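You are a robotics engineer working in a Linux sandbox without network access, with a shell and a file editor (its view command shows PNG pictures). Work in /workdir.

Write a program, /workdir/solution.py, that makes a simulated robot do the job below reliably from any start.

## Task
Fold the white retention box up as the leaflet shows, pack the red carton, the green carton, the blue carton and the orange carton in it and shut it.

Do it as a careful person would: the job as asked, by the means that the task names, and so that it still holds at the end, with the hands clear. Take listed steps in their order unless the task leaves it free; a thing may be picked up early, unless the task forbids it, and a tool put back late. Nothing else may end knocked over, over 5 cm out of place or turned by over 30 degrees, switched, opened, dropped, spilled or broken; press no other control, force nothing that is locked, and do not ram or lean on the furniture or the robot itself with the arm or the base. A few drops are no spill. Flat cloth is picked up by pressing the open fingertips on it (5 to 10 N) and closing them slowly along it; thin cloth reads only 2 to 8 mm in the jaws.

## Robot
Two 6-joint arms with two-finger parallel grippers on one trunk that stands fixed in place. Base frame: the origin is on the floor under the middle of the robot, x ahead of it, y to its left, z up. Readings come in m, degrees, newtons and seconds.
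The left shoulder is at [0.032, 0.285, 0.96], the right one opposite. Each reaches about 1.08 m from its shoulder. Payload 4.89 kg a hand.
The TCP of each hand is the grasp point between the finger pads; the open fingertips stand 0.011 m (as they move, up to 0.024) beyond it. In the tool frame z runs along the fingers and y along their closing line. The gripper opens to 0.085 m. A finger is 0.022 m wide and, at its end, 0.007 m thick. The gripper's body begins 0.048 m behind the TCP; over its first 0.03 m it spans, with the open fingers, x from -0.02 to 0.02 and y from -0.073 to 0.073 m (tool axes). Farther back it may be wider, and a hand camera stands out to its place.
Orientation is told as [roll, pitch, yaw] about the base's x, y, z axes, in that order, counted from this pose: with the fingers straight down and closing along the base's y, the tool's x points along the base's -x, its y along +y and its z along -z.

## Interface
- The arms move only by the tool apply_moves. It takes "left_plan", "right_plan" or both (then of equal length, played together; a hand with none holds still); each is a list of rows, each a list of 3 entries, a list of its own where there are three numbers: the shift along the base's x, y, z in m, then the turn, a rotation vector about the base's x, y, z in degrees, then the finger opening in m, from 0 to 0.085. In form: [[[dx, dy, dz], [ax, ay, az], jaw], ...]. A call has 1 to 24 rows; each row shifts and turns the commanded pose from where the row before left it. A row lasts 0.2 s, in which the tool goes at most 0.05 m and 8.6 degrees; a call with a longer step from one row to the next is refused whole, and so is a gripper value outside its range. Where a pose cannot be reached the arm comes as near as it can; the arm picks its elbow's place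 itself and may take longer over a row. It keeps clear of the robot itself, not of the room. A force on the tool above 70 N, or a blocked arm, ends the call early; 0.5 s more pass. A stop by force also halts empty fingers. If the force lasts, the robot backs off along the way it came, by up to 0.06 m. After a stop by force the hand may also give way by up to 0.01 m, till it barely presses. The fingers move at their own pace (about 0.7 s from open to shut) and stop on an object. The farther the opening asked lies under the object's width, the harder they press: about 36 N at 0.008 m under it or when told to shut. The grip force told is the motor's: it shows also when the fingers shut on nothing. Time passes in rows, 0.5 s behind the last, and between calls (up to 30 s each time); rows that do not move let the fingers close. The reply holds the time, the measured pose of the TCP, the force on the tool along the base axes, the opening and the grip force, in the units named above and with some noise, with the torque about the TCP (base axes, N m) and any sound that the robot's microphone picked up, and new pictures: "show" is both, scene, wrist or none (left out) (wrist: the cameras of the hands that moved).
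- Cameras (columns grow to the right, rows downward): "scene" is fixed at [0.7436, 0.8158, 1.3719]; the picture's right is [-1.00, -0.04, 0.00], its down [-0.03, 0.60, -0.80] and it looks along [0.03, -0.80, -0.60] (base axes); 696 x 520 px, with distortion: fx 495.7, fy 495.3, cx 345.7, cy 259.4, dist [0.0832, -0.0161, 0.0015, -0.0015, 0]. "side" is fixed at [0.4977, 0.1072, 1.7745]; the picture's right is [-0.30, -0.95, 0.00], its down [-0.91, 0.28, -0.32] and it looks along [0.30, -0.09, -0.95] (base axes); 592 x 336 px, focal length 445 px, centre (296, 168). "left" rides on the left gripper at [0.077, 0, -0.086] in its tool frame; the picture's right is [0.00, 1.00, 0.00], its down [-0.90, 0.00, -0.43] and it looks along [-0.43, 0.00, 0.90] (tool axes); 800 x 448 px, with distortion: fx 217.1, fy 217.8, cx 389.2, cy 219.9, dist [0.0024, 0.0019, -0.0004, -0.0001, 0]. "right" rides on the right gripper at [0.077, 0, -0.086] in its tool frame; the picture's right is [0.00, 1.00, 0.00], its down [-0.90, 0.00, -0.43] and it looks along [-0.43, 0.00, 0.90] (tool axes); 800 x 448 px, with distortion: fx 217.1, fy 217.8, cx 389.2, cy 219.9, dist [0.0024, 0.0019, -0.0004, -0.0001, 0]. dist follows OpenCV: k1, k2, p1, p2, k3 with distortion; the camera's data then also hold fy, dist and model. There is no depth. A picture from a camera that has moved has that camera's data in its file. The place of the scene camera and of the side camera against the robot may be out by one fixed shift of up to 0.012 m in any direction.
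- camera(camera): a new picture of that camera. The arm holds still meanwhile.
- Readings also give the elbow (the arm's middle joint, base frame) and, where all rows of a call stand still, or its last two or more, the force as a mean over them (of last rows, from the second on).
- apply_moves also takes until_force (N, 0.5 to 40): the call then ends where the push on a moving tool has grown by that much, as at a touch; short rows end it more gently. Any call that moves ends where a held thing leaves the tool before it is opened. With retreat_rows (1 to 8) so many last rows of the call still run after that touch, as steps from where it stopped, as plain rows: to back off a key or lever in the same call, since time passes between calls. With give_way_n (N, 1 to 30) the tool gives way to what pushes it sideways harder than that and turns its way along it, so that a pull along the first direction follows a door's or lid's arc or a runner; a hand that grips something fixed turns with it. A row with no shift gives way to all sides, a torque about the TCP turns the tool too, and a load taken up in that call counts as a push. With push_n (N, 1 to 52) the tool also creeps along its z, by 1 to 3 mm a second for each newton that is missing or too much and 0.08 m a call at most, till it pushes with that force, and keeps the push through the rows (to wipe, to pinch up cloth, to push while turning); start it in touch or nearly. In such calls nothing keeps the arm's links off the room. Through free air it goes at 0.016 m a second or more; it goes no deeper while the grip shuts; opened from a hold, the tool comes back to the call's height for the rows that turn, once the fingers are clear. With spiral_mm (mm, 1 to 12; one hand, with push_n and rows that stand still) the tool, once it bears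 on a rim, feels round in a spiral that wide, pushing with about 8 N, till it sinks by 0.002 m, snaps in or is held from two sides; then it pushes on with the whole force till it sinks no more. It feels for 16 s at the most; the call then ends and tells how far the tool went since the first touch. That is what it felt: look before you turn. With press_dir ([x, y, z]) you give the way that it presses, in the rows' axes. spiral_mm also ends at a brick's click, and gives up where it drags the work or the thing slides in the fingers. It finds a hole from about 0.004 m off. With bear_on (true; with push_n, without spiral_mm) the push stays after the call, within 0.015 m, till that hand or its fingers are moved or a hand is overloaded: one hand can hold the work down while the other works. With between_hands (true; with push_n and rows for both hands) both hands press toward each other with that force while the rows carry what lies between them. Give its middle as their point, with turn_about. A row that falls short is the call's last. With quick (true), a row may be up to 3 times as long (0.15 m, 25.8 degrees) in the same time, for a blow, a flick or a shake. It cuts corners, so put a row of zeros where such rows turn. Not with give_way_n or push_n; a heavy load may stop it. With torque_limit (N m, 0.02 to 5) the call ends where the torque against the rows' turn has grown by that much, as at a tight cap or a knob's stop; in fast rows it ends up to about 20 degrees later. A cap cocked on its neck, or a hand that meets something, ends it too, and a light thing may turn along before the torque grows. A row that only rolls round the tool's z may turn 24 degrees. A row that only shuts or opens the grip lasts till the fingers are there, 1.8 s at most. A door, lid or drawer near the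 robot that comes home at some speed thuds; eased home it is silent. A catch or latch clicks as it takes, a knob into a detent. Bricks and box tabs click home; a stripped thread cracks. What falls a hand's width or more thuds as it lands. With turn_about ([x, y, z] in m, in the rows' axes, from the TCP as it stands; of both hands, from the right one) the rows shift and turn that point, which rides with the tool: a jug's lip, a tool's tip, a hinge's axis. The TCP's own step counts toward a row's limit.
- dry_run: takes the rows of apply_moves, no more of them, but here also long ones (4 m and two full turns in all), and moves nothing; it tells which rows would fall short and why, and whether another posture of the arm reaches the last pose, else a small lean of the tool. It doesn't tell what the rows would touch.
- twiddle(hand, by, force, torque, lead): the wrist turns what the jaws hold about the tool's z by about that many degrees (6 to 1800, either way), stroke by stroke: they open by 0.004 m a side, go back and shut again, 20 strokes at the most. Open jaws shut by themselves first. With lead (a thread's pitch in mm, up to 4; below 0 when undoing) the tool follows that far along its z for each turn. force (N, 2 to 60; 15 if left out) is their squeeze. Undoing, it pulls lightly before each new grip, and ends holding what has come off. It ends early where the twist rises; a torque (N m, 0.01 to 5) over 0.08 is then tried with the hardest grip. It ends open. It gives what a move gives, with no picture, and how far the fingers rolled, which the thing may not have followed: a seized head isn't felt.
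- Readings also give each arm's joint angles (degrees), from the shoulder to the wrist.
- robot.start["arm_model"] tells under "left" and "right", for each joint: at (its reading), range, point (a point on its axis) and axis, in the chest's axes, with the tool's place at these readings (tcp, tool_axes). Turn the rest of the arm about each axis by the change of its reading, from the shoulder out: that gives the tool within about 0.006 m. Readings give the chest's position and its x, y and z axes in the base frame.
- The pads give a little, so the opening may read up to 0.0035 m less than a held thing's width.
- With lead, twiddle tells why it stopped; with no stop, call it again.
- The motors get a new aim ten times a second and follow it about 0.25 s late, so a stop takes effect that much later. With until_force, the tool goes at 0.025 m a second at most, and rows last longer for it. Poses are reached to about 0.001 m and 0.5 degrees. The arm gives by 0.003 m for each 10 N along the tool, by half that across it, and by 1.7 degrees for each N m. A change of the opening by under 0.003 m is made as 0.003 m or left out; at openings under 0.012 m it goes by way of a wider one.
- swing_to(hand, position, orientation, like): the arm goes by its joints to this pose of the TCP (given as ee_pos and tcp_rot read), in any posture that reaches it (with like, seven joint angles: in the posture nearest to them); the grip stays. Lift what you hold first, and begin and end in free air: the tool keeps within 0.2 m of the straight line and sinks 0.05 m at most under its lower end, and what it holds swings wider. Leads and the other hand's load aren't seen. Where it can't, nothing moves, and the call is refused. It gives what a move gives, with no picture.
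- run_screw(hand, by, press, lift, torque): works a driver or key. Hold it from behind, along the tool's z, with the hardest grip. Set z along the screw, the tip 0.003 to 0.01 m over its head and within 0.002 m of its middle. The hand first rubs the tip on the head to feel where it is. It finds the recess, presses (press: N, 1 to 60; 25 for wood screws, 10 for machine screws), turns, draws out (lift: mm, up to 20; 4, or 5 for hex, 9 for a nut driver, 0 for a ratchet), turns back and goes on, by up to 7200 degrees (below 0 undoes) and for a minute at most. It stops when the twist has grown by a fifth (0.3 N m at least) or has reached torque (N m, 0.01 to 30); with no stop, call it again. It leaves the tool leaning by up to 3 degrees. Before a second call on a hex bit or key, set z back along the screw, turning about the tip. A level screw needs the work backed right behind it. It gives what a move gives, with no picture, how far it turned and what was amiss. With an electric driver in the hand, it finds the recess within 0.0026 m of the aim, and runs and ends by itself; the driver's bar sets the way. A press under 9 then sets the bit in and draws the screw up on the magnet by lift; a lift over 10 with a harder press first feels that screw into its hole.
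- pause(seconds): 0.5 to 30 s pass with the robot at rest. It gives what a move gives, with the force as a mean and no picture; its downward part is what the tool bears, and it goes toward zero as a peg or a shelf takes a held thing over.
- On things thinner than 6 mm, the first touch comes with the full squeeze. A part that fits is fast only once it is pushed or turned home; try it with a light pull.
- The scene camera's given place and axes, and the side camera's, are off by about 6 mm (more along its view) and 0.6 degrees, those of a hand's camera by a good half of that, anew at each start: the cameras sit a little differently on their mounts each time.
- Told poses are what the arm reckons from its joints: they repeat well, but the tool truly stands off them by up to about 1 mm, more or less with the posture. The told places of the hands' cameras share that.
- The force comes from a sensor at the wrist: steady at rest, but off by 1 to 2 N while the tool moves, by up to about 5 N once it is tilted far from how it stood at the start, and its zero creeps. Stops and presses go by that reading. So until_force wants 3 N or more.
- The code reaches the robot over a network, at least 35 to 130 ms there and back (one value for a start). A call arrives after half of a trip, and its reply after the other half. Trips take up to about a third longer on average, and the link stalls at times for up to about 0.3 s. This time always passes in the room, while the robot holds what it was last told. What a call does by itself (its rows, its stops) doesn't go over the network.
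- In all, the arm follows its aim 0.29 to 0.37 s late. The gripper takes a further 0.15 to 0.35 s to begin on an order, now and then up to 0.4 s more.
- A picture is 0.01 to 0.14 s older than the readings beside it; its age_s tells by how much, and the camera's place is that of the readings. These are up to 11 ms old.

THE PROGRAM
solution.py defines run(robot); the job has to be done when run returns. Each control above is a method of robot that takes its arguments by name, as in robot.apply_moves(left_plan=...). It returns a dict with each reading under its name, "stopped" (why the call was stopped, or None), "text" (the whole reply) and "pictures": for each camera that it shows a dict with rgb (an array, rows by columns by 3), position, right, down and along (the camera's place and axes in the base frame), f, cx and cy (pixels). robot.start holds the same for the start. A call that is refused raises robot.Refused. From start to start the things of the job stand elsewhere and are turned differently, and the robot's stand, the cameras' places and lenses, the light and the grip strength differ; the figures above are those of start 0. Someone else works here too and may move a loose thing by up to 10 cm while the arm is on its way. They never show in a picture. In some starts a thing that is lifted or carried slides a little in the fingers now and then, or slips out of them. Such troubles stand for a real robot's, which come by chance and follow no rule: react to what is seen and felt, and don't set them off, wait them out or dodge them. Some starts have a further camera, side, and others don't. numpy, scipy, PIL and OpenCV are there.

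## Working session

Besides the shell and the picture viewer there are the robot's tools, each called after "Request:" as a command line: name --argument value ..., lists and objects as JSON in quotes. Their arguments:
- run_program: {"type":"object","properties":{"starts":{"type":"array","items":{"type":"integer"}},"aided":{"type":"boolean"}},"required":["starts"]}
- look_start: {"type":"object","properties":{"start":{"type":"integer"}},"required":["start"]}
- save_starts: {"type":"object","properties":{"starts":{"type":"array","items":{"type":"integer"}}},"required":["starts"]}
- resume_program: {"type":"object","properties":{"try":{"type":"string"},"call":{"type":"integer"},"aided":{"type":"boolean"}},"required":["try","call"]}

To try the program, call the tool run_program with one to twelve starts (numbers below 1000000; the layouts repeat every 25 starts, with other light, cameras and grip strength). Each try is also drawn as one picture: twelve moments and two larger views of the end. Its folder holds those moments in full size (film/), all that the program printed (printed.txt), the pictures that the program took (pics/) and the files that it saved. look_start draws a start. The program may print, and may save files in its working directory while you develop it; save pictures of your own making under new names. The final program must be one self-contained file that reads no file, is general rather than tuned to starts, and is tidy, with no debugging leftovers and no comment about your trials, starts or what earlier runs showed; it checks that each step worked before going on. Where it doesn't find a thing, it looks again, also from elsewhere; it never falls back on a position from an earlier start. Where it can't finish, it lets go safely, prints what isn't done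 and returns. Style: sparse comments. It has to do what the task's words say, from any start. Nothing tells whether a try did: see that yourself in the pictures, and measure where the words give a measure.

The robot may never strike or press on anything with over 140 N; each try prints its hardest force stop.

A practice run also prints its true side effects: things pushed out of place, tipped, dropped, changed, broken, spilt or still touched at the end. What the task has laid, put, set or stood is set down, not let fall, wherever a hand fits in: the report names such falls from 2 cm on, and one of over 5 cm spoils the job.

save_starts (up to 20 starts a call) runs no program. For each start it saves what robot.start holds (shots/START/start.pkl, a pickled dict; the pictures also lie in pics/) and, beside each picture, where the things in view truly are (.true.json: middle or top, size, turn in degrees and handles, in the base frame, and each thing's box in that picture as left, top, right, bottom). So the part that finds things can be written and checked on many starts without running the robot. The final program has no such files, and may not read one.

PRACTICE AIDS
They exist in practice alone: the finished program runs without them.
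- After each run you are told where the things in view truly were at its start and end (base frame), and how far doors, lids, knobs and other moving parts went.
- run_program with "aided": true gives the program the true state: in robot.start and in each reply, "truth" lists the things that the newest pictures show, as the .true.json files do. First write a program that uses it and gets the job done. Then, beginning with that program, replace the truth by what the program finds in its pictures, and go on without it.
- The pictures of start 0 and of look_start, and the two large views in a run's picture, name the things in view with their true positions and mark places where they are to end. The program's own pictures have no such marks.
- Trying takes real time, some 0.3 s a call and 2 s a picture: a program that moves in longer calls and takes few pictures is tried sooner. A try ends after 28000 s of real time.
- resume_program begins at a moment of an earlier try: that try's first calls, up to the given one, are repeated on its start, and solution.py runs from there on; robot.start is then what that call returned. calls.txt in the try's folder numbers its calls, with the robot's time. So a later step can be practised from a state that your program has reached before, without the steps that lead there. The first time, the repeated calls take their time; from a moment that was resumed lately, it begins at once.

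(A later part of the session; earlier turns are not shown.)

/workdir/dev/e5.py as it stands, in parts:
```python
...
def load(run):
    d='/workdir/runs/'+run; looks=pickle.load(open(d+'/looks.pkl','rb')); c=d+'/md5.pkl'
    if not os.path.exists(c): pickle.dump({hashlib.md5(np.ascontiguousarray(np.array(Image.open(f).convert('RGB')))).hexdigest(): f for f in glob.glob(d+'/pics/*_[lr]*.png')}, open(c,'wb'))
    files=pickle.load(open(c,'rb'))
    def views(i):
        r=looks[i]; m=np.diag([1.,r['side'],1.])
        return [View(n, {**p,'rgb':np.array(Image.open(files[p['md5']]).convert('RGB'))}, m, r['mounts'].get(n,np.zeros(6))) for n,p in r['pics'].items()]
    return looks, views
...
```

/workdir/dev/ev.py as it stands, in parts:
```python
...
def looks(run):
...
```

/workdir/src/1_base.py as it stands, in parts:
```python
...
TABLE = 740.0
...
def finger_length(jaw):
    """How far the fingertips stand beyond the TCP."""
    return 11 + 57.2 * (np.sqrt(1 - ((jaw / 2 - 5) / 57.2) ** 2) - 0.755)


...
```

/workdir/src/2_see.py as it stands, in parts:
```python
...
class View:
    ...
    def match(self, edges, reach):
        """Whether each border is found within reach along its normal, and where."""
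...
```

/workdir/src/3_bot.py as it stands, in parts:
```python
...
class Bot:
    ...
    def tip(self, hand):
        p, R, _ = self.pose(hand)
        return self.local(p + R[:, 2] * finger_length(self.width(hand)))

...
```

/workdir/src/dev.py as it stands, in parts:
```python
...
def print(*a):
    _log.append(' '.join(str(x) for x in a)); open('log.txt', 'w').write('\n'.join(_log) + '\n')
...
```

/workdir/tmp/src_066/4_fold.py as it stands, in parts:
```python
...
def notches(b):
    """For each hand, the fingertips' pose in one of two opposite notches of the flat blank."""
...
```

```bash
cd /workdir; cat src/2_see.py; cat src/dev.py; cat src/x7.py
```

```text
# Seeing

def rectangle(x0, x1, y0, y1):
    return [(x0, y0), (x1, y0), (x1, y1), (x0, y1)]


def symmetric(*half):
    return [*half] + [(-x, y) for x, y in half[::-1]]


Panel = namedtuple('Panel', 'parent crease outward outline')
Edges = namedtuple('Edges', 'index face points normals signed band')


def die_cut():
    inner = symmetric((88.3, -136.4), (85.5, -186.6), (67, -186.6), (65, -189.8), (36, -189.8), (34, -186.6))
    ear = np.array([(94.5, 73.2), (142.5, 73.2), (142.5, 112.5), (132.5, 132.4), (94.5, 132.4)])
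    wing = np.array([(87, 136), (95.8, 138), (104.7, 143.7), (113.3, 153), (121.5, 165.3), (129.4, 181),
                     (131.7, 190), (131.7, 248.5), (87, 266)])
    panels = {
        'base': Panel(None, None, None, rectangle(-91.4, 91.4, -76.5, 76.5)),
        'front': Panel('base', (0, -76.5), (0, -1), rectangle(-92, 92, -129.6, -76.5)),
        'top': Panel('front', (0, -129.6), (0, -1), rectangle(-88.5, 88.5, -136.4, -129.6)),
        'inner': Panel('top', (0, -136.4), (0, -1), inner),
        'back': Panel('base', (0, 76.5), (0, 1), rectangle(-91.4, 91.4, 76.5, 129.7)),
        'lid': Panel('back', (0, 129.7), (0, 1), rectangle(-87, 87, 129.7, 272.7)),
        'flap': Panel('lid', (0, 272.7), (0, 1), symmetric((82.5, 272.7), (70.7, 317.5))),
    }
    for sx, side in SIDE.items():
        panels[side] = Panel('base', (sx * 91.4, 0), (sx, 0), rectangle(sx * 91.4, sx * 144.4, -73.2, 73.2))
        panels[f'{side} wing'] = Panel('lid', (sx * 87, 0), (sx, 0), wing * [sx, 1])
        for sy, end in END.items():
            panels[f'{side} {end} ear'] = Panel(side, (0, sy * 73.2), (0, sy), ear * [sx, sy])
    return panels


class Blank:
    """The jointed card. Its state is x, y, yaw and then the angle of each crease."""

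    def __init__(self):
        self.panels = die_cut()
        self.names = list(self.panels)
        self.slot = {name: 3 + i for i, name in enumerate(self.names[1:])}
        self.map = np.full((1300, 1300), 255, np.uint8)
        samples = []
        for k, panel in enumerate(self.panels.values()):
            outline = np.array(panel.outline, float)
            if cv2.contourArea(outline.astype('f4'), True) < 0:
                outline = outline[::-1]
            cv2.fillPoly(self.map, [np.round(2 * outline + 650).astype('i4')], k)
            for a, side in zip(outline, np.roll(outline, -1, 0) - outline):
                n = int(norm(side) / 4)
                samples += [(k, *a + side * (i + 0.5) / n, 0, *side / norm(side), 0) for i in range(n)]
        samples = np.array(samples)
        self.owner, self.point, self.tangent = samples[:, 0].astype(int), samples[:, 1:4], samples[:, 4:]
        self.neighbour = self.label(self.point + 1.2 * np.cross(self.tangent, UP))

    def label(self, q):
        i = np.clip(2 * q[..., :2] + 650.5, 0, 1299).astype(int)
        return self.map[i[..., 1], i[..., 0]]

    def branch(self, names):
        """Which outline samples move with these creases."""
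        names = list(names)
        for name, panel in self.panels.items():
            if panel.parent in names:
                names.append(name)
        return np.isin(self.owner, [self.names.index(name) for name in names])

    def frames(self, state):
        hinged = list(self.panels.values())[1:]
        axes = np.array([(p.outward[1], -p.outward[0], 0) for p in hinged])
        R, t = [turn(0, 0, state[2])], [vec(state[0], state[1], TABLE + 1.5)]
        for panel, bend in zip(hinged, Rotation.from_rotvec(axes * np.radians(state[3:, None])).as_matrix()):
            k = self.names.index(panel.parent)
            R.append(R[k] @ bend)
            t.append(t[k] + (R[k] - R[-1]) @ vec(*panel.crease, 0))
        return np.array(R), np.array(t)

    def points(self, frames, index, face):
        R, t = (a[self.owner[index]] for a in frames)
        return np.einsum('nij,nj->ni', R, self.point[index] + np.outer(face, 1.5 * UP)) + t

    def raised(self, state):
        """The outline samples that stand off the table."""
        points = self.points(self.frames(state), slice(None), 0)
        return points[points[:, 2] > TABLE + 10]

    def edges(self, state, view, which=True):
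        """The borders that a view shows. Where signed, the picture darkens along the normal."""
        R, t = frames = self.frames(state)
        eye = np.einsum('kij,ki->kj', R, view.position - t)
        faces, cut = np.sign(eye[:, 2]), self.neighbour == 255
        index = np.flatnonzero(which & (cut | (faces[self.owner] != faces[self.neighbour * ~cut])))
        axes, face, cut = R[self.owner[index]], faces[self.owner[index]], cut[index]
        shown, reverse = self.points(frames, index, face), self.points(frames, index, -face)
        u = view.project(shown)
        along = view.project(shown + np.einsum('nij,nj->ni', axes, self.tangent[index])) - u
        normals = along[:, ::-1] * [-1, 1] * (view.handed * face / (norm(along) + 1e-9))[:, None]
        # A cut edge shows as a tan band with a border on either side.
        band = ((view.project(reverse) - u) * normals).sum(1) * cut
        signed = (band > 0.5) | cut & (axes[:, 2, 2] > 0.97)
        keep = norm(along) > 0.25 * view.K[0, 0] / norm(shown - view.position)
        pairs = (index, index), (face, -face), (shown, reverse), (normals, -normals), (signed, signed), (band, band)
        edges = Edges(*(np.concatenate([a[keep], b[keep & (band > 1.5)]]) for a, b in pairs))
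        local = np.einsum('kij,kni->knj', R, edges.points - t[:, None])
        share = local[..., 2] / (local[..., 2] - eye[:, None, 2] + 1e-9)
        crossed = self.label(local + share[..., None] * (eye[:, None] - local)) == np.arange(len(R))[:, None]
        hidden = (crossed & (share < 1) & (share * norm(edges.points - view.position) > 2)).any(0)
        keep = ~hidden & view.sample(view.clear, view.project(edges.points))
        return Edges(*(a[keep] for a in edges))


BLANK = Blank()


def square(size):
    return np.ones((size, size), 'u1')


class View:
    """A picture, freed of distortion, with its camera in the working frame."""

    def __init__(self, name, picture, mirror, mount):
        self.name, self.handed, self.slopes = name, np.linalg.det(mirror), {}
        self.K = np.array([[picture['f'], 0, picture['cx']], [0, picture.get('fy', picture['f']), picture['cy']], UP])
        self.rgb = cv2.undistort(np.asarray(picture['rgb'], 'f4'), self.K, vec(*picture.get('dist', np.zeros(5))))
        self.told_position = mirror @ picture['position'] * 1000
        self.told_axes = np.array([picture['right'], picture['down'], picture['along']]) @ mirror
        self.correct(mount)
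        grey = self.rgb[..., :2].mean(2)
        self.white = np.percentile(grey, 90)
        self.grey = grey / self.white
        dark = (cv2.blur(self.rgb.max(2), (3, 3)) < 0.3 * self.white).astype('u1')
        robot = cv2.morphologyEx(cv2.morphologyEx(dark, cv2.MORPH_OPEN, square(9)), cv2.MORPH_CLOSE, square(25))
        self.clear = cv2.dilate(np.pad(robot[3:-3, 3:-3], 3, constant_values=1), square(11)) == 0
        self.tint = np.median((self.rgb + 1)[self.clear] / (grey + 1)[self.clear, None], axis=0)
        warmth = cv2.GaussianBlur(self.rgb / self.tint @ [1, 0, -1] / self.white, (0, 0), 1.2)
        self.tan = cv2.morphologyEx(warmth, cv2.MORPH_TOPHAT, square(11))
        self.tan -= 2 * np.median(self.tan)

    def correct(self, mount):
        self.position = self.told_position + mount[:3] @ self.told_axes
        self.axes = turn(*mount[3:]) @ self.told_axes

    def project(self, points):
        q = (points - self.position) @ (self.K @ self.axes).T
        return q[..., :2] / np.maximum(q[..., 2:], 1e-3)

    def ground(self, u, z):
        ray = np.linalg.solve(self.K @ self.axes, [*u, 1])
        return self.position + ray * (z - self.position[2]) / min(ray[2], -1e-6)

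    @staticmethod
    def sample(image, u):
        rows, columns = image.shape[:2]
        return image[np.clip(u[..., 1] + 0.5, 0, rows - 1).astype(int),
                     np.clip(u[..., 0] + 0.5, 0, columns - 1).astype(int)]

    def slope(self, blur):
        """How steeply the picture darkens, in units of the faintest edge that counts."""
        if blur not in self.slopes:
            smooth = cv2.GaussianBlur(self.grey, (0, 0), blur)
            self.slopes[blur] = np.dstack(np.gradient(smooth)[::-1]) * float(-np.hypot(blur, 1) / 0.03)
        return self.slopes[blur]

    def bands(self, edges, u):
        """How fully each cut edge shows its colour."""
        middle = u + edges.normals * edges.band[:, None] / 2
        return np.clip(self.sample(self.tan, middle) / (0.02 * edges.band.clip(1, 5)), 0, 1)

    def agreement(self, edges, blur, shift=0):
        u = self.project(edges.points + shift)
        slope = self.sample(self.slope(blur), u)
        across = (slope * edges.normals).sum(-1)
        across = np.where(edges.signed, across, abs(across))
        score = np.clip(across / 1.5, 0, 1) * (across / (norm(slope) + 1e-6)) ** 4 - 0.3
        score = np.where(edges.band > 1.2, 1.5 * self.bands(edges, u) + score / 2 - 0.3, score)
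        return (score * self.sample(self.clear, u)).sum(-1)

    def match(self, edges, reach):
        """Whether each border is found within reach along its normal, and where."""
        if not len(edges.index):
            return np.zeros(0, bool), np.zeros((0, 2))
        u, normals, offsets = self.project(edges.points), edges.normals, np.arange(-reach - 0.5, reach + 0.6, 0.5)
        line = (u[:, None] + offsets[:, None] * normals[:, None]).astype('f4')
        slope = cv2.remap(self.slope(0.8), line[..., 0], line[..., 1], cv2.INTER_CUBIC)
        across = (slope * normals[:, None]).sum(2)
        across = np.where(edges.signed[:, None], across, abs(across))
        inner = across[:, 1:-1]
        peak = (inner > 1) & (inner >= across[:, 2:]) & (inner > across[:, :-2])
        peak &= ((across > 0.8 * norm(slope)) & self.sample(self.clear, line))[:, 1:-1]
        rows, best = np.arange(len(u)), np.where(peak, inner.clip(0, 3) - 2 * abs(offsets[1:-1]) / reach, -9).argmax(1)
        a, b, c = (across[rows, best + k] for k in range(3))
        offset = offsets[best + 1] + 0.25 * (a - c) / np.minimum(a - 2 * b + c, -1e-6)
        return peak[rows, best], u + normals * offset[:, None]


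def support(state, views, which=True):
    """The share of the expected borders that the pictures bear out."""
    found = []
    for view in views:
        edges = BLANK.edges(state, view, which)
        tan = (edges.band > 1.2) & (view.bands(edges, view.project(edges.points)) > 0.7)
        found += [*view.match(edges, 1.5)[0] | tan]
    return sum(found) / (len(found) + 20)


def refine(state, views, creases=0.0, which=True, reaches=(8, 6, 4, 3, 2), mounts=None):
    """Fits the state, and the mounts if given, to the pictures; creases is how far each angle may be off."""
    n, mounts = len(state), mounts or {}

    def misses(z, matches):
        for view in views:
            if view.name in mounts:
                view.correct(z[n:].reshape(-1, 6)[list(mounts).index(view.name)])
        frames = BLANK.frames(z[:n])
        return np.concatenate([((view.project(BLANK.points(frames, e.index, e.face)) - u) * e.normals).sum(1)[found]
                               for view, e, found, u in matches])

    z = prior = np.concatenate([state, *mounts.values()])
    spread = np.r_[10, 10, 3, np.zeros(n - 3) + creases, np.tile([3, 3, 3, 0.4, 0.4, 0.4], len(mounts))]
    free, belief = np.eye(len(z))[spread > 0], np.diag(spread[spread > 0] ** -2.0)
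    for reach in reaches:
        expected = [BLANK.edges(z[:n], view, which) for view in views]
        matches = [(view, e, *view.match(e, reach)) for view, e in zip(views, expected)]
        miss = misses(z, matches)
        J = np.transpose([misses(z + 0.01 * step, matches) - miss for step in free]) / 0.01
        change = np.zeros(len(free))
        for _ in range(6):
            weighted = J.T * 0.5 / (1 + ((miss + J @ change) / (0.25 * reach)) ** 2)
            change = -np.linalg.solve(weighted @ J + belief, weighted @ miss + belief @ free @ (z - prior))
        z = z + change @ free
        misses(z, matches)
    mounts.update(zip(list(mounts), z[n:].reshape(-1, 6)))
    return z[:n]


def locate(state, views, span, yaws, step, which=True):
    """Searches a grid of places around the state for the card as it is folded."""
    grid = np.array(list(product(*[np.arange(-r, r + 1, step) for r in span], [0.0])))
    places = []
    for yaw in yaws:
        trial, score = state.copy(), 0
        trial[2] += yaw
        for view in views:
            edges = BLANK.edges(trial, view, which)
            k = max(1, len(edges.index) // 90)
            score += k * view.agreement(Edges(*(a[::k] for a in edges)), 0.35 * step, grid[:, None])
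        trial[:2] += grid[score.argmax(), :2]
        places.append((score.max(), trial))
    places.sort(key=lambda place: -place[0])
    return max((refine(trial, views, which=which) for _, trial in places[:5]), key=lambda s: support(s, views, which))


def evidence(state, views, names):
    return sum(view.agreement(BLANK.edges(state, view, BLANK.branch(names)), 1.2) for view in views)


def scan(state, views, names, expected, cost=0):
    """Tries the angles of one crease, or of two at once; they change only on good evidence."""
    slots = [BLANK.slot[name] for name in names]
    span, step = (180, 1.5) if len(names) == 1 else (24, 2)
    least = -50 if names[0].endswith(('ear', 'wing')) else -4
    ranges = [np.arange(max(a - span, least), min(a + span, 92 if name in END.values() else 115), step)
              for name, a in zip(names, state[slots])]
    trials = []
    for angles in product(*ranges):
        trials.append(state.copy())
        trials[-1][slots] = angles

    def merit(trial):
        return evidence(trial, views, names) - np.sqrt(abs(trial - expected)[slots]).sum()

    best = max(trials, key=merit)
    return best if merit(best) > max(merit(state), 0) + cost else state


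def fit_creases(state, views, bent):
    fit, singles = state, [[name] for name in BLANK.slot if name in bent]
    pairs = [pair for pair in (['front', 'top'], ['back', 'lid']) if bent >= set(pair)]
    for names in singles + pairs + singles:
        fit = scan(fit, views, names, state)
    enclosed = [f'{side} front ear' for side in SIDE.values() if fit[BLANK.slot['inner']] > 70]
    for name in [name for name in BLANK.slot if name not in {*bent, *enclosed, 'top', 'inner'}]:
        if support(fit, views, BLANK.owner == BLANK.names.index(name)) < 0.4:
            fit = scan(fit, views, [name], state, cost=15)
    return refine(fit, views, [4 if name in bent else 0.5 for name in BLANK.slot], reaches=(4, 3, 2))


def track(state, views, bent):
    """The card's new state, or None; bent names the creases whose angles are in doubt."""
    def guesses(steady):
        yield refine(state, views, which=steady)
        yield state
        yield locate(state, views, (16, 16), range(-6, 7, 2), 4, steady)
        yield locate(state, views, (120, 120), range(-32, 33, 4), 8, steady)

    best, most = None, 0.45
    for guess in guesses(~BLANK.branch(bent)):
        fit = fit_creases(guess, views, bent)
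        if support(fit, views) > most:
            best, most = fit, support(fit, views)
        if most > 0.72:
            break
    return best


def table_edge(view):
    """Where the table's front edge lies in x, or None."""
    x, y = np.meshgrid(np.arange(480, 720.0), view.position[1] + np.arange(-300, 301, 6), indexing='ij')
    u = view.project(np.dstack([x, y, np.full_like(x, TABLE)]))
    strip = np.where(view.sample(view.clear, u)[..., None], view.sample(view.rgb, u), np.nan)
    steps = norm(np.ma.median(np.ma.masked_invalid(strip[6:] - strip[:-6]), axis=1).filled(0))
    steps *= np.isfinite(strip[6:] + strip[:-6])[..., 0].mean(1) > 0.5
    weights = np.maximum(steps - steps.max() / 2, 0) * (abs(np.arange(len(steps)) - steps.argmax()) < 8)
    return np.average(x[3:-3, 0], weights=weights) if steps.max() > 8 else None


HUES = {'red': (358, 11), 'green': (143, 30), 'blue': (230, 18), 'orange': (20.5, 6)}
STANCES = [(vec(66, 36, 21), 0), (vec(66, 21, 36), 0.7), (vec(36, 21, 66), 0.7)]
CORNERS = np.array(list(product((-0.5, 0.5), repeat=3)))
FAN = np.array([cos(np.arange(0, 360, 15)), sin(np.arange(0, 360, 15))])


class Carton(namedtuple('Carton', 'p yaw size misfit')):
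    def corners(self):
        return self.p + CORNERS * self.size @ turn(0, 0, -self.yaw)

    def distance(self, points):
        return (abs((points - self.p) @ turn(0, 0, self.yaw)) - self.size / 2)[:, :2].max(1).min()


def patches(view, colour):
    """The pixels of each patch of a carton's colour."""
    hue, saturation, value = cv2.split(cv2.cvtColor(view.rgb / view.tint, cv2.COLOR_RGB2HSV))
    middle, width = HUES[colour]
    off = abs((hue - middle + 180) % 360 - 180)
    strong = cv2.medianBlur(((off < width) & (saturation > 0.5) & (value > 0.2 * view.white)).astype('u1'), 3)
    faint = cv2.medianBlur(((off < 1.45 * width) & (saturation > 0.25) & (value > 0.15 * view.white)).astype('u1'), 3)
    across_label = cv2.morphologyEx(strong, cv2.MORPH_CLOSE, square(27))
    _, labels = cv2.connectedComponents(cv2.dilate(faint, square(5)) | across_label)
    return [np.argwhere(faint & (labels == k))[:, ::-1] for k in np.flatnonzero(np.bincount(labels[strong > 0]) > 25)]


def fit_carton(view, pixels, floor, size, doubt):
    """The block standing at that height whose outline best wraps the pixels."""
    reach = (pixels @ FAN).max(0)
    x, y, z = middle = view.ground(pixels.mean(0), floor + size[2] / 2)
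    scale = abs((middle - view.position) @ view.axes[2]) / view.K[0, 0]

    def gaps(q):
        return (view.project(Carton(vec(q[0], q[1], z), q[2], size, 0).corners()) @ FAN).max(0) - reach

    fit = least_squares(gaps, min(([x, y, a] for a in range(0, 180, 12)), key=lambda q: np.var(gaps(q))), max_nfev=12)
    return Carton(vec(*fit.x[:2], z), fit.x[2], size, scale * (np.sqrt(np.mean(fit.fun ** 2)) + doubt))


def find_carton(b, views, colour):
    fits = []
    for view in views:
        for pixels in patches(view, colour):
            p = view.ground(pixels.mean(0), TABLE + 12)
            if b.edge - 20 < p[0] < b.edge + 650 and abs(p[1]) < 640:
                floor = TABLE + 3 * (abs(b.local(p)[:2]) < [90, 75]).all()
                fits += [fit_carton(view, pixels, floor, *stance) for stance in STANCES]
    return min((fit for fit in fits if fit.misfit < 8), key=lambda fit: fit.misfit, default=None)


# ---- development only
import pickle, hashlib, sys, time, traceback
np.set_printoptions(precision=1, suppress=True, linewidth=200)
_log = []; TRUTH = {}; FRESH = set(); LOOKS = []; SNAPS = []; CALLS = [0]; RESUME = None; STOP = None; FULL = True
def print(*a):
    _log.append(' '.join(str(x) for x in a)); open('log.txt', 'w').write('\n'.join(_log) + '\n')
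NAMES = {'near': 'left side', 'far': 'right side', 'near front ear': 'left front ear', 'far front ear': 'right front ear', 'near back ear': 'left back ear', 'far back ear': 'right back ear',
         'front': 'front wall', 'top': 'wall top', 'inner': 'inner wall', 'back': 'back wall', 'lid': 'lid', 'near wing': 'left lid wing', 'far wing': 'right lid wing', 'flap': 'lid flap'}
def abbr(n): return ''.join(w[0] for w in n.split()).upper() if ' ' in n else n
def true_name(n, side): n = NAMES[n]; return 'white retention box ' + (n if side > 0 else n.replace('left', 'X').replace('right', 'left').replace('X', 'right'))
def true_state(truth, side):
    t = truth['white retention box']; x = np.zeros(17); x[:3] = t['centre'][0] * 1000, side * t['centre'][1] * 1000, t['yaw'] if side > 0 else (360 - t['yaw']) % 360 - 180
    for n, k in BLANK.slot.items(): x[k] = truth.get(true_name(n, side), {'now': 0})['now']
    return x
def caller():
    f = sys._getframe(2)
    while f.f_code.co_name in ('move', 'feel', 'press', 'go', '_go', '_go3', 'look', '_look', 'inspect', 'shoot', 'overview', 'fork') and f.f_back: f = f.f_back
    return f.f_code.co_name
def sim(b): return type(b.robot).__name__ == 'Sim'
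O = {n: getattr(Bot, n) for n in ('note', 'go', 'look', 'shoot', 'views')}
def _note(b, o):
    CALLS[0] += 1; t = o.get('truth')
    if t:
        for x in (t.get('things', t) if isinstance(t, dict) else t): TRUTH[x['name']] = x; FRESH.add(x['name'])
    if o.get('heard'): print('   heard', o['heard'])
    if o.get('stopped') and 'as much' not in o['stopped']: print('   stop:', o['stopped'][:90])
    return O['note'](b, o)
def _go(b, paths, **kw):
    try: return O['go'](b, paths, **kw)
    except Halt as e: print('  !!', type(e).__name__, str(e)[:80], 'in', caller()); raise
    finally:
        if len(paths) == 1 and (kw.get('still') or kw.get('until_force')):
            h = list(paths)[0]; print('  .', caller(), CALLS[0], h[0], 'tip', b.tip(h), 'F', b.axes.T @ b.mirror @ b.reading[b.real[h] + '_contact_force'], 'w %.1f' % b.width(h))
def _shoot(b, *cams):
    FRESH.clear(); pics = O['shoot'](b, *cams)
    if TRUTH and not sim(b) and FULL and b.mounts[L].any(): O['shoot'](b, 'scene')
    if not sim(b):
        LOOKS.append(dict(tag=caller(), call=CALLS[0], side=b.side, truth=dict(TRUTH), fresh=set(FRESH), state=b.state.copy(), bent=set(b.bent), mounts=dict(b.mounts), edge=b.edge,
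                          pics={n: {**{k: v for k, v in p.items() if k != 'rgb'}, 'md5': hashlib.md5(np.ascontiguousarray(p['rgb'])).hexdigest()} for n, p in pics.items()}))
        pickle.dump(LOOKS, open('looks.pkl', 'wb'))
    return pics
def _look(b, *hands):
    bent = set(b.bent); t = time.process_time(); views = []
    if sim(b): b.shoot(*hands); b.state = true_state(TRUTH, b.side); b.bent = set()
    else:
        try: views = O['look'](b, *hands)
        except Halt: print('  !! look failed', len(LOOKS) - 1); raise
    s = 'L%d %s t=%.0f %s' % (len(LOOKS) - 1, caller(), b.reading['time_s'], b.state[:3])
    if views: s += ' sup %.2f cpu %.0f' % (support(b.state, views), time.process_time() - t)
    tr = true_state(TRUTH, b.side) if TRUTH else None
    if TRUTH: s += ' err %s' % (b.state - tr)[:3]
    for n, k in BLANK.slot.items():
        known = TRUTH and true_name(n, b.side) in FRESH
        if n in bent or known and abs(tr[k] - b.state[k]) > 3: s += ' %s=%.0f' % (abbr(n), b.state[k]) + ('(%.0f)' % tr[k] if known else '')
    print(s); return views
def spy(b, tag, names, hand=None, cams=('scene', L, F)):
    FRESH.clear(); O['shoot'](b, *cams); tr = true_state(TRUTH, b.side)
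    print('  spy', tag, CALLS[0], tr[:3], *['%s=%.0f' % (abbr(n), tr[BLANK.slot[n]]) for n in names if true_name(n, b.side) in FRESH], *(('tip', b.tip(hand), 'F', b.axes.T @ b.mirror @ b.reading[b.real[hand] + '_contact_force']) if hand else ()))
Bot.note, Bot.go, Bot.look, Bot.shoot = _note, _go, _look, _shoot
_cal = calibrate
def calibrate(b, v):
    t = time.process_time(); ok = _cal(b, v); print('  calibrated', ok, 'cpu %.0f' % (time.process_time() - t), 'edge %.1f' % b.edge, 'far sup %.2f' % support(b.state, v), 'error', TRUTH and (b.state - true_state(TRUTH, b.side))[:3], b.mounts); return ok
_find, _job, _run, _choose = find_carton, job, run, choose_grasp
def find_carton(b, views, colour):
    c = _find(b, views, colour); t = TRUTH.get(colour + ' carton')
    print('  carton', colour, c and (c.p[:2], round(c.yaw), int(c.size[2]), round(c.misfit, 1)), c and t and c.p[:2] - np.array(t['centre'][:2]) * [1000, 1000 * views[0].handed])
    return c
def choose_grasp(b, colour, *a):
    g = _choose(b, colour, *a); print('  grasp', colour, g.hand, g.awkward, g.opening, round(g.height), '%.1f' % g.room(BLANK.raised(b.state), others(b, colour))); return g
def job(b):
    steps = _job(b)
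    def wrap(i, f):
        def g(b):
            SNAPS.append(dict(step=i, call=CALLS[0] + (RESUME or {}).get('call', 0), side=b.side, state=b.state.tolist(), edge=b.edge and float(b.edge), mounts={k: v.tolist() for k, v in b.mounts.items()}, heard=b.heard, free=list(b.free_slots),
                              cartons={k: (c.p.tolist(), float(c.yaw), c.size.tolist()) for k, c in b.cartons.items()}, jaw={k: float(v) for k, v in b.jaw.items()}))
            pickle.dump(SNAPS, open('snaps.pkl', 'wb')); print('== step', i, steps[i][0], 'call', CALLS[0], *(('edge %.1f' % b.edge, b.mounts) if i == 1 else ()))
            try: f(b)
            except Halt: raise
            except Exception: print(traceback.format_exc()); raise
        return g
    if sim(b): use_truth(b)
    if RESUME:
        b.face(RESUME['side']); b.state = np.array(RESUME['state']); b.edge = RESUME['edge']; b.mounts = {k: np.array(v) for k, v in RESUME['mounts'].items()}; b.heard = RESUME['heard']; b.jaw = RESUME['jaw']; b.free_slots = RESUME.get('free', b.free_slots)
        b.cartons = {k: Carton(np.array(p), y, np.array(s), 0) for k, (p, y, s) in RESUME['cartons'].items()}
    steps = steps[:STOP] + [('end', lambda b: None)]
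    return [(n, wrap(i, f)) for i, (n, f) in enumerate(steps)][(RESUME or {}).get('step', 0):]
def use_truth(b):
    g = globals(); b.note(b.robot.start); b.face(1 if cos(TRUTH['white retention box']['yaw']) > 0 else -1); b.edge = b.robot.edge; b.state = true_state(TRUTH, b.side)
    carton = lambda views, n, edge: Carton(b.mirror @ TRUTH[n + ' carton']['centre'] * 1000, b.side * TRUTH[n + ' carton']['yaw'], vec(66, 36, 21), 0)
    b.cartons = {n: carton(0, n, 0) for n in HUES}; Bot.views = lambda b, p: []
    g.update(survey=lambda b: b.rest(L, F), calibrate=lambda b, v: None, find_carton=carton, in_box=lambda b, v, n: (abs(b.local(carton(0, n, 0).p)[:2]) < [88, 70]).all())
import random
DROPS = {}; CUR = [None]; _go2 = Bot.go; _put = put_in
def put_in(b, colour):
    CUR[0] = colour; return _put(b, colour)
def _go3(b, paths, **kw):
    if kw.get('holding') and kw.get('step') == 30 and CUR[0] and CUR[0] not in DROPS:
        hand = list(paths)[0]; st = [s[hand] for s in b.stages(paths, 30, 8.4)]
        near = [i for i, s in enumerate(st) if (abs(b.local(s.p)[:2] - [0, -10]) < [135, 112]).all()]
        if near:
            rng = random.Random(repr((b.edge, CUR[0]))); i = rng.choice(near); DROPS[CUR[0]] = 1; jaw = st[0].jaw
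            st = st[:i] + [s._replace(jaw=jaw + 18) for s in (st + st[-1:] * 2)[i:i + 3]]
            print('  DROP', CUR[0], hand, b.local(st[i].p))
            _go2(b, {hand: st}, step=31); _go2(b, {hand: [b.by(hand, jaw=jaw)]}, still=2)
            FRESH.clear(); O['shoot'](b, 'scene', hand); t = TRUTH[CUR[0] + ' carton']
            print('  LANDED', CUR[0] + ' carton' in FRESH, b.local(b.mirror @ t['centre'] * 1000), {k: v for k, v in t.items() if k not in ('name', 'centre', 'box', 'boxes')})
            raise Blocked('a carton slipped out of the fingers')
    return _go2(b, paths, **kw)
Bot.go = _go3
```

```bash
cd /workdir; ls runs/070_start252; wc runs/070_start252/log.txt; cat runs/070_start252/printed.txt | head -30; cut -c1-220 runs/070_start252/log.txt | head -90
```

```text
calls.txt
film
film.png
log.txt
looks.pkl
pics
printed.txt
snaps.pkl
solution.py
  67  944 5177 runs/070_start252/log.txt
== step 0 bring the blank to the table's edge call 0
  calibrated True cpu 1 edge 619.2 far sup 0.96 error [-0.7 -0.3 -0.3] {'left': array([-2.8,  1.7,  6.9,  0.1, -0.3,  0. ]), 'right': array([-2.2,  0.9,  4.6, -0. , -0.1,  0.1])}
  carton red (array([ 787.6, -284.9]), 65, 21, np.float64(1.0)) [0.6 1.1]
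  carton green (array([ 967.2, -218.5]), 58, 21, np.float64(3.7)) [-2.8  0.5]
  carton blue (array([756. , 393.9]), 131, 21, np.float64(0.6)) [-0.  -0.1]
  carton orange (array([901.6, 422.3]), 65, 21, np.float64(0.6)) [0.6 0.3]
  carton red (array([ 786.9, -285.4]), 65, 21, np.float64(0.9)) [-0.1  0.6]
  carton green (array([ 966. , -219.2]), 61, 21, np.float64(4.3)) [-4.  -0.2]
  carton blue (array([754.8, 393.8]), 132, 21, np.float64(0.8)) [-1.2 -0.2]
  carton orange (array([900.2, 421.4]), 64, 21, np.float64(0.6)) [-0.8 -0.6]
  carton red (array([ 786.9, -285.1]), 64, 21, np.float64(0.7)) [-0.1  0.9]
  carton green (array([ 968.8, -218.6]), 56, 21, np.float64(2.8)) [-1.2  0.4]
  carton blue (array([755.8, 393.5]), 131, 21, np.float64(0.7)) [-0.2 -0.5]
  carton orange (array([900.4, 421.3]), 63, 21, np.float64(0.7)) [-0.6 -0.7]
  carton red (array([ 787.2, -285.6]), 64, 21, np.float64(0.9)) [0.2 0.4]
  carton green (array([ 965.8, -216.9]), 62, 21, np.float64(5.0)) [-4.2  2.1]
  carton blue (array([755.8, 394.4]), 132, 21, np.float64(0.6)) [-0.2  0.4]
  carton orange (array([900.1, 423. ]), 63, 21, np.float64(0.7)) [-0.9  1. ]
  grasp red right 0 56.0 7 8.0
  . hover 36 r tip [-127.5 -243.    99.4] F [0.  0.  0.4] w 85.2
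  carton red (array([ 787.1, -285. ]), 64, 21, np.float64(0.4)) [0.1 1. ]
  grasp red right 0 56.0 7 8.0
  . pick 39 r tip [-127.5 -242.9   90.4] F [ 0.4 -0.2  0.2] w 56.0
  . pick 40 r tip [-127.2 -242.7   10.9] F [-0.3 -0.3  0.5] w 56.0
  . pick 41 r tip [-127.4 -242.6    7.4] F [-0.6 -0.2  3.1] w 35.2
  . carry 43 r tip [-164.4 -352.    34.3] F [ 0.2  0.4 -0.1] w 35.2
  . carry 45 r tip [-164.  -351.7    7.5] F [-0.6  0.2  0.6] w 35.2
  . carry 46 r tip [-164.3 -351.9   12. ] F [ 0.4 -0.4  0.2] w 56.0
  . carry 47 r tip [-163.8 -351.4  101.9] F [ 0.7  1.1 -0.7] w 56.0
  carton red (array([ 798.5, -399.2]), 64, 21, np.float64(0.4)) [-0.5  0.8]
  grasp green right 12 56.0 7 8.0
  . hover 52 r tip [  49.7 -266.9   97.4] F [ 0.4  0.1 -0.8] w 85.2
  carton green (array([ 969.6, -218. ]), 58, 21, np.float64(0.8)) [-0.4  1. ]
  grasp green right 12 56.0 7 8.0
  . pick 55 r tip [  53.6 -267.2   88.5] F [ 0.3  1.  -1. ] w 56.4
  . pick 56 r tip [  66.7 -257.5   10.1] F [ 0.6  0.3 -0.4] w 56.4
  . pick 57 r tip [  67.5 -257.3    7.1] F [ 0.8  0.8 -0.3] w 34.4
  . carry 59 r tip [-111.  -452.6   34.2] F [ 0.3  0.7 -0.9] w 34.4
  . carry 61 r tip [-110.4 -452.8    6.3] F [ 1.5  0.8 -0.1] w 34.4
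  . carry 62 r tip [-111.  -453.2    9.8] F [ 1.3  1.1 -0.3] w 56.0
  . carry 63 r tip [-111.3 -452.8  100.5] F [ 0.1  0.6 -1.4] w 56.0
  carton green (array([ 888.6, -469.9]), 58, 21, np.float64(1.1)) [-0.4  1.1]
L12 slide_flat t=90 [801.8 -11.3  24.7] sup 0.95 cpu 0 err [-0.2 -0.3 -0.3]
  . slide_flat 73 r tip [-111.1 -152.    -0.7] F [ 0.1 -0.2  0.4] w 0.0
  . slide_flat 74 l tip [139.7 148.5   1.2] F [0.1 0.3 0.9] w 0.0
L13 attempt t=104 [801.6 -11.2  24.7] sup 0.95 cpu 0 err [-0.4 -0.2 -0.3]
L14 slide_flat t=107 [801.6 -11.3  24.7] sup 0.96 cpu 0 err [-0.4 -0.3 -0.3]
  . slide_flat 88 r tip [-111.8 -151.8   -0.8] F [ 1.  -0.8  1.1] w 0.0
  . slide_flat 89 l tip [139.9 148.4   1.1] F [0.1 0.4 1.4] w 0.0
L15 attempt t=120 [801.4 -11.2  24.7] sup 0.94 cpu 0 err [-0.6 -0.2 -0.3]
L16 slide_flat t=123 [801.6 -11.1  24.7] sup 0.95 cpu 0 err [-0.4 -0.1 -0.3]
  . slide_flat 103 r tip [-111.3 -151.8   -0.7] F [0.7 0.9 0.9] w 0.0
  . slide_flat 104 l tip [139.8 148.    1. ] F [0.1 0.  1.1] w 0.0
L17 attempt t=137 [801.6 -11.2  24.7] sup 0.94 cpu 0 err [-0.4 -0.2 -0.3]
L18 slide_flat t=140 [801.9 -11.4  24.7] sup 0.96 cpu 0 err [-0.1 -0.4 -0.3]
  . slide_flat 118 r tip [-111.1 -151.9   -0.9] F [0.1 1.1 1.3] w 0.0
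  . slide_flat 119 l tip [139.7 148.7   1.2] F [ 0.3 -0.3  1.4] w 0.0
L19 attempt t=153 [801.5 -11.1  24.7] sup 0.94 cpu 0 err [-0.5 -0.1 -0.3]
L20 slide_flat t=156 [801.7 -11.1  24.7] sup 0.96 cpu 0 err [-0.3 -0.1 -0.3]
  . slide_flat 133 r tip [-110.9 -152.    -0.9] F [ 0.1 -0.2  0.9] w 0.0
  . slide_flat 134 l tip [139.7 148.8   1.1] F [0.4 0.  1.5] w 0.0
L21 attempt t=170 [801.6 -11.2  24.7] sup 0.94 cpu 0 err [-0.4 -0.2 -0.3]
L22 slide_flat t=172 [801.7 -11.3  24.7] sup 0.96 cpu 0 err [-0.3 -0.3 -0.3]
  . slide_flat 148 r tip [-110.8 -152.    -0.6] F [ 0.5 -0.4  1.3] w 0.0
  . slide_flat 149 l tip [139.9 148.7   0.9] F [-0.2  0.1  1.4] w 0.0
L23 attempt t=186 [801.5 -11.2  24.7] sup 0.94 cpu 0 err [-0.5 -0.2 -0.3]
Stopped: the box did not come to the table's edge. Not done: bring the blank to the table's edge; crease the far side; fold the sides up; fold the front ears in; fold the back ears in; fold and lock the front wall; fold 
```

```bash
cd /workdir; sed -n 68,80p runs/070_start252/calls.txt | cut -c1-260; echo; grep -h "slide_flat [0-9]* [lr] tip" runs/06[0-9]_*/log.txt runs/070*/log.txt | awk '{print}' | sed 's/\[/ /g; s/\]/ /g' | awk '{printf "%s %s %s | ", $4, ($6>0?"+":"-"), $8} NR%12==0{print ""}' | head -40
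```

```text
68 90.3 s apply_moves
69 90.4 s camera
70 90.4 s camera
71 90.5 s camera
72 92.3 s apply_moves
73 94.5 s apply_moves
74 96.7 s apply_moves
75 98.0 s apply_moves
76 99.5 s apply_moves
77 101.0 s apply_moves
78 102.1 s apply_moves
79 104.0 s apply_moves
80 104.1 s camera

r + -1.3 | l - -0.6 | r + -1.1 | l - -3.4 | r + -1.3 | l - -3.1 | r - -0.9 | l + -0.5 | r + -0.8 | l - -3.5 | r + -0.7 | l - -3.2 | 
r + -1.4 | l - -1.1 | r + -1.2 | l - -3.4 | r + -1.4 | l - -1.4 | r + -1.1 | l - -4. | r + -1.1 | l - -3.2 | r - -2. | l + -1.4 | 
r + -2.2 | l - -3.8 | r + -0.9 | l - -1.1 | r + -0.9 | l - -3.7 | r + -1.1 | l - -0.8 | r + -1.2 | l - -4.1 | r + -1.4 | l - -0.9 | 
r + -1.1 | l - -3.8 | r + -0.8 | l - -0.9 | r + -0.8 | l - -1.1 | r - -0.8 | l + -1.1 | r + -1.4 | l - -1.1 | r + -1.2 | l - -2.9 | 
r + -1.4 | l - -3. | r - -2.2 | l + -1.5 | r + -2. | l - -3.1 | r + -0.8 | l - -0.8 | r + -0.9 | l - -3.8 | r - -0.4 | l + 1.2 | 
r + -1.2 | l - -1.1 | r + -1.2 | l - -3.8 | r + -1.3 | l - -3.6 | r + -1.1 | l - -0.8 | r + -0.9 | l - -3.3 | r + -1.8 | l - -0.7 | 
r + -1.6 | l - -0.6 | r + -1.5 | l - -3.9 | r - -1.4 | l + -0.9 | r - -1.1 | l + -0.9 | r - -3.9 | l + -1. | r + -1.3 | l - -4.3 | 
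r + -1.1 | l - -1. | r + -1. | l - -3.1 | r + -1.1 | l - -3.7 | r - -0.7 | l + -1.3 | r + -0.7 | l - -3.2 | r + -0.8 | l - -1.1 | 
r + -0.8 | l - -3.7 | r - -1. | l + -0.7 | r + -0.5 | l - -0.9 | r + -0.4 | l - -3.4 | r + -0.4 | l - -3.1 | r + -1.3 | l - -0.1 | 
r + -1.3 | l - -0.3 | r + -1.2 | l - -3.6 | r - -0.7 | l + -0.8 | r + -0.9 | l - -3.5 | r - -0.2 | l + -0.8 | r + -0.4 | l - -3.7 | 
r + -0.4 | l - -3.7 | r + -1.6 | l - -0.7 | r + -1.6 | l - -3.9 | r - -1.4 | l + -0.9 | r + -1.2 | l - -3.2 | r + -0.5 | l - -1. | 
r + -0.6 | l - -1. | r + -0.6 | l - -3.9 | r - -0.7 | l + 1.2 | r - -0.8 | l + 1.1 | r - -0.7 | l + 1. | r - -0.9 | l + 1.2 | 
r - -0.9 | l + 1.1 | r - -0.6 | l + 0.9 | r + -0.6 | l - -0.7 | r + -0.7 | l - -3.5 | r - -1.2 | l + 0.2 | r + -1.1 | l - -3.6 | 
r - -1.3 | l + -0.2 | r - -4.1 | l + -0.2 | r + -1.3 | l - -3.2 | r + -1.2 | l - -0.9 | r - -0.9 | l + 1.6 | r + -0.8 | l - -3.7 | 
r - -1.4 | l + -0.8 | r - -1.3 | l + -1. | r + -1.4 | l - -3.6 | r + -1.5 | l - -3.8 | 
```

View /workdir/runs/070_start252/film.png

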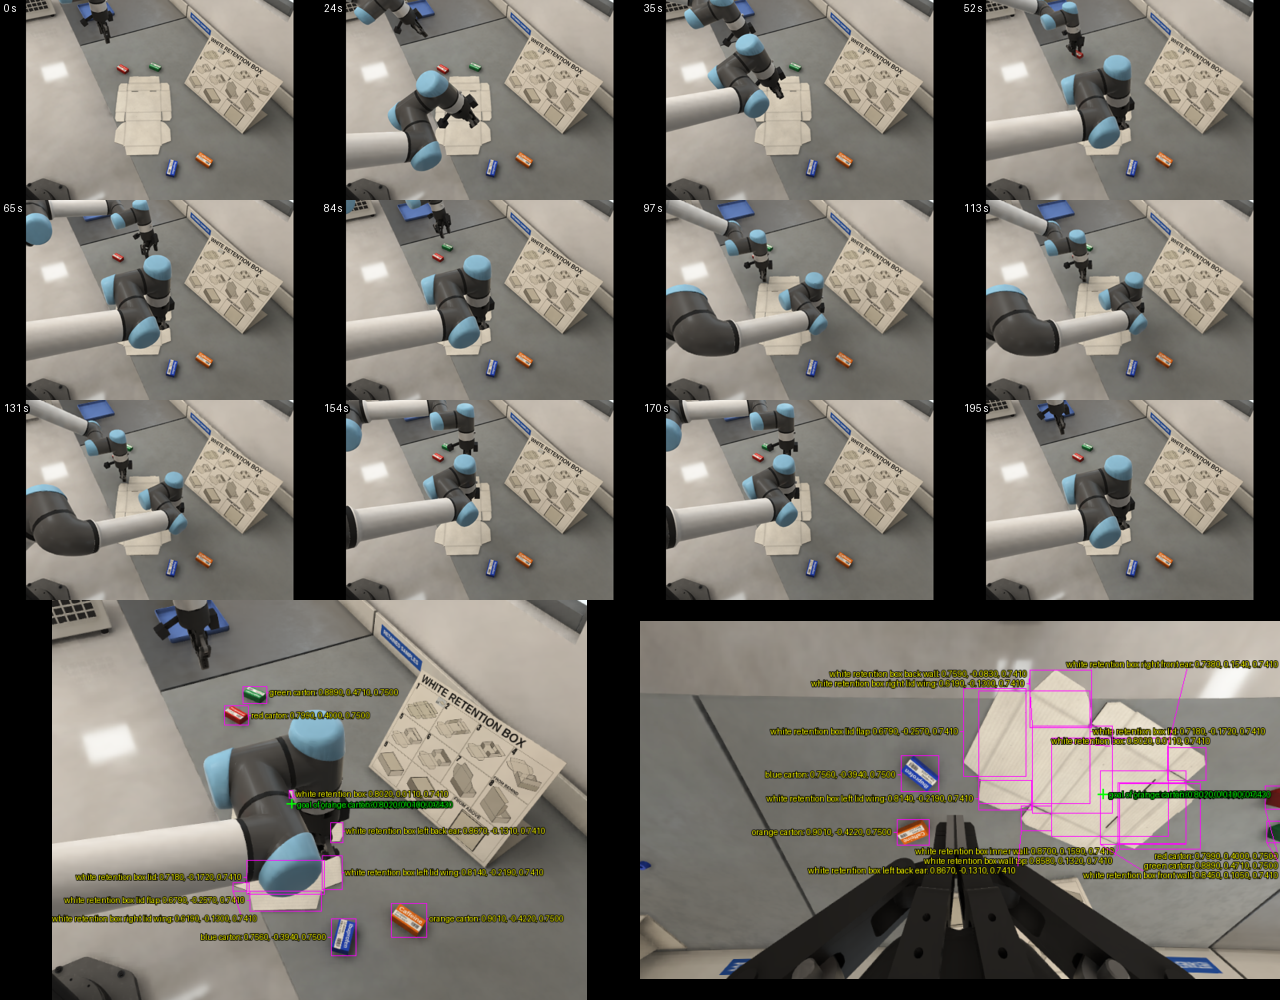

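```bash
cd /workdir; src/build final out=tmp/sol.py; cat > tmp/depths.py <<'E'
import sys, re, glob; sys.path.insert(0,'/workdir/tmp')
from sol import *
class B(Bot):
    def __init__(s): pass
rows=[]
for f in sorted(glob.glob('/workdir/runs/0[5-7]*/log.txt')):
    st=None; first=True
    for l in open(f):
        m=re.match(r'L\d+ slide_flat t=\d+ \[([^\]]*)\]',l)
        if m:
            b=B(); b.state=np.r_[[float(x) for x in m[1].split()],np.zeros(14)]; st=notches(b)
        m=re.match(r'  \. slide_flat \d+ ([lr]) tip \[([^\]]*)\]',l)
        if m and st:
            h=L if m[1]=='l' else F; tip=[float(x) for x in m[2].split()]
            p=st[h](1,0); z0=(p.p+p.R[:,2]*finger_length(0))[2]-TABLE
            rows.append((f.split('/')[3],m[1],round(tip[2]-z0,1),round(z0,1),p.p[0]))
d=np.array([r[2] for r in rows]); print(len(d), np.histogram(d,bins=np.arange(-4.5,3,0.5)))
for r in rows:
    if r[2]>-0.3: print(r)
E
python tmp/depths.py
```

```text
310 (array([  6,  40,  29,   3,   2,  12,  82, 107,  20,   2,   2,   5,   0,
         0]), array([-4.5, -4. , -3.5, -3. , -2.5, -2. , -1.5, -1. , -0.5,  0. ,  0.5,
        1. ,  1.5,  2. ,  2.5]))
('057_start108', 'r', np.float64(-0.2), np.float64(0.0), np.float64(829.2620062129085))
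('059_start137', 'r', np.float64(0.5), np.float64(0.0), np.float64(882.4090541115852))
('059_start137', 'r', np.float64(0.3), np.float64(0.0), np.float64(749.3770059987392))
('059_start148', 'l', np.float64(0.0), np.float64(0.0), np.float64(913.3630716677828))
('065_start221', 'l', np.float64(-0.1), np.float64(0.0), np.float64(710.1499431674674))
('065_start224', 'r', np.float64(-0.2), np.float64(0.0), np.float64(722.219078517718))
('070_start252', 'l', np.float64(1.2), np.float64(0.0), np.float64(866.4000568907576))
('070_start252', 'l', np.float64(1.1), np.float64(0.0), np.float64(866.2000568907577))
('070_start252', 'l', np.float64(1.0), np.float64(0.0), np.float64(866.2000568907577))
('070_start252', 'l', np.float64(1.2), np.float64(0.0), np.float64(866.5000568907576))
('070_start252', 'l', np.float64(1.1), np.float64(0.0), np.float64(866.3000568907577))
('070_start252', 'l', np.float64(0.9), np.float64(0.0), np.float64(866.3000568907577))
('070_start259', 'l', np.float64(-0.2), np.float64(0.0), np.float64(872.5699559795962))
('070_start259', 'l', np.float64(-0.2), np.float64(0.0), np.float64(757.841405222712))
```

```bash
cd /workdir; awk '/== step 12/{p=1} p' runs/070_start264/log.txt | cut -c1-200 | head -60
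```

```text
== step 12 pack the blue carton call 448
  grasp blue left 0 56.0 7 8.0
  . hover 451 l tip [ 29.2 489.5  99.6] F [ 0.1 -0.5  0.8] w 84.8
  carton blue (array([712.4, 470.1]), 73, 21, np.float64(0.5)) [1.4 0.1]
  grasp blue left 0 56.0 7 8.0
  . pick 454 l tip [ 28.8 489.4  90.5] F [ 0.2 -0.3  0.7] w 56.0
  . pick 455 l tip [ 29.7 489.1  18.8] F [-0.2 -0.4  0. ] w 56.0
  grasp blue left 30 85 7 8.0
  . rest 458 r tip [  46.4 -310.9  245.5] F [ 0.3 -0.1 -0.1] w 0.0
  . hover 459 l tip [ 29.5 489.8  93.1] F [-0.2 -0.3  0.6] w 84.8
  carton blue (array([773.4, 485.9]), 73, 21, np.float64(0.6)) [ 0.4 -0.1]
  grasp blue left 30 85 7 8.0
  . rest 463 r tip [  46.4 -311.   244.6] F [-0.1  0.8 -0.4] w 0.0
  . hover 464 l tip [ 89.6 505.5  93.7] F [-0.1 -0.7  0. ] w 84.8
  carton blue (array([773.7, 486. ]), 73, 21, np.float64(0.5)) [ 0.7 -0. ]
  grasp blue left 30 85 7 8.0
  . pick 467 l tip [ 91.  505.7  93.7] F [-0.2 -0.6  0.2] w 84.8
  . pick 468 l tip [ 89.4 505.6  13.8] F [ 0.2 -0.5  0.4] w 84.8
  . pick 469 l tip [ 89.8 506.3   7.5] F [-0.5 -0.5  3. ] w 64.8
  . carry 471 l tip [117.3 560.3  34.5] F [-0.3 -0.9  0.2] w 64.8
  . carry 473 l tip [117.  560.1   7.3] F [-0.2 -0.4  1.8] w 64.8
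  . carry 474 l tip [117.  560.   14.4] F [-0.1 -0.5  0.5] w 85.2
  . carry 475 l tip [117.2 559.9 105.7] F [ 0.  -0.4 -0.1] w 85.2
  carton blue (array([801.1, 539.6]), 73, 21, np.float64(0.6)) [0.1 0.6]
  grasp blue left 0 56.0 7 8.0
  . rest 479 r tip [  46.4 -310.9  244.6] F [-0.1  0.3 -0.1] w 0.0
  . hover 480 l tip [116.7 560.4  99.4] F [ 0.  -0.6  0.9] w 85.2
  carton blue (array([802. , 539.9]), 73, 21, np.float64(0.4)) [1.  0.9]
  grasp blue left 0 56.0 7 8.0
  . pick 483 l tip [117.5 559.6  90. ] F [-0.1 -0.6  0.3] w 56.4
  . pick 484 l tip [117.8 559.8  10.2] F [-0.2 -0.8  0.3] w 56.4
  . pick 485 l tip [117.9 559.8   7.4] F [ 0.  -0.5  2.6] w 35.2
  DROP blue left [ 80.7 -25.3  98.5]
  !! Blocked a pose is out of reach in carry
  !! Blocked a pose is out of reach in withdraw
  !! Blocked a pose is out of reach in rest
Stopped: a pose is out of reach. Not done: pack the blue carton; pack the orange carton; shut the lid; push the box away from the table's edge; end.
  !! Blocked a pose is out of reach in withdraw
```

```bash
cd /workdir; tail -22 runs/070_start264/calls.txt | cut -c1-300; cat runs/070_start264/printed.txt | tail; ls runs/070_start264/film; python - <<'E'
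import sys,pickle; sys.path.insert(0,'/workdir/tmp')
from sol import *
Ls=pickle.load(open('/workdir/runs/070_start264/looks.pkl','rb'))
for l in Ls[-4:]:
    print(l['tag'],l['call'],l['side'],l['state'][:3],{k:(v['position'],v['right'],v['along']) for k,v in l['pics'].items()})
E
```

```text
476 874.8 s camera
477 874.9 s camera
478 876.0 s apply_moves
479 877.4 s apply_moves
480 880.9 s apply_moves
481 881.0 s camera
482 881.0 s camera
483 882.5 s apply_moves
484 886.5 s apply_moves
485 888.6 s apply_moves
486 889.7 s apply_moves
487 895.2 s apply_moves
488 896.9 s apply_moves
489 898.7 s apply_moves
490 900.0 s apply_moves
491 901.5 s apply_moves
492 902.4 s apply_moves
493 904.1 s apply_moves
494 905.2 s apply_moves
495 906.7 s apply_moves
496 907.8 s apply_moves
497 910.8 s apply_moves
00_0s.png
01_60s.png
02_139s.png
03_231s.png
04_397s.png
05_496s.png
06_635s.png
07_729s.png
08_778s.png
09_809s.png
10_858s.png
11_911s.png
spot 461 -1 [677.31757496 -18.69367057  -0.69560199] {'right': (array([ 0.64  , -0.494 ,  0.9305]), array([-0.2997,  0.9541,  0.0023]), array([ 0.4088,  0.1306, -0.9032]))}
spot 466 -1 [677.31757496 -18.69367057  -0.69560199] {'right': (array([ 0.6996, -0.5073,  0.931 ]), array([-0.2831,  0.9591, -0.004 ]), array([ 0.413 ,  0.1182, -0.903 ]))}
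spot 477 -1 [677.31757496 -18.69367057  -0.69560199] {'right': (array([ 0.7281, -0.5629,  0.9425]), array([-0.2939,  0.9558,  0.0019]), array([ 0.4104,  0.128 , -0.9029]))}
spot 482 -1 [677.31757496 -18.69367057  -0.69560199] {'right': (array([ 0.7781, -0.4676,  0.9365]), array([0.9546, 0.2979, 0.    ]), array([ 0.1275, -0.4084, -0.9038]))}
```

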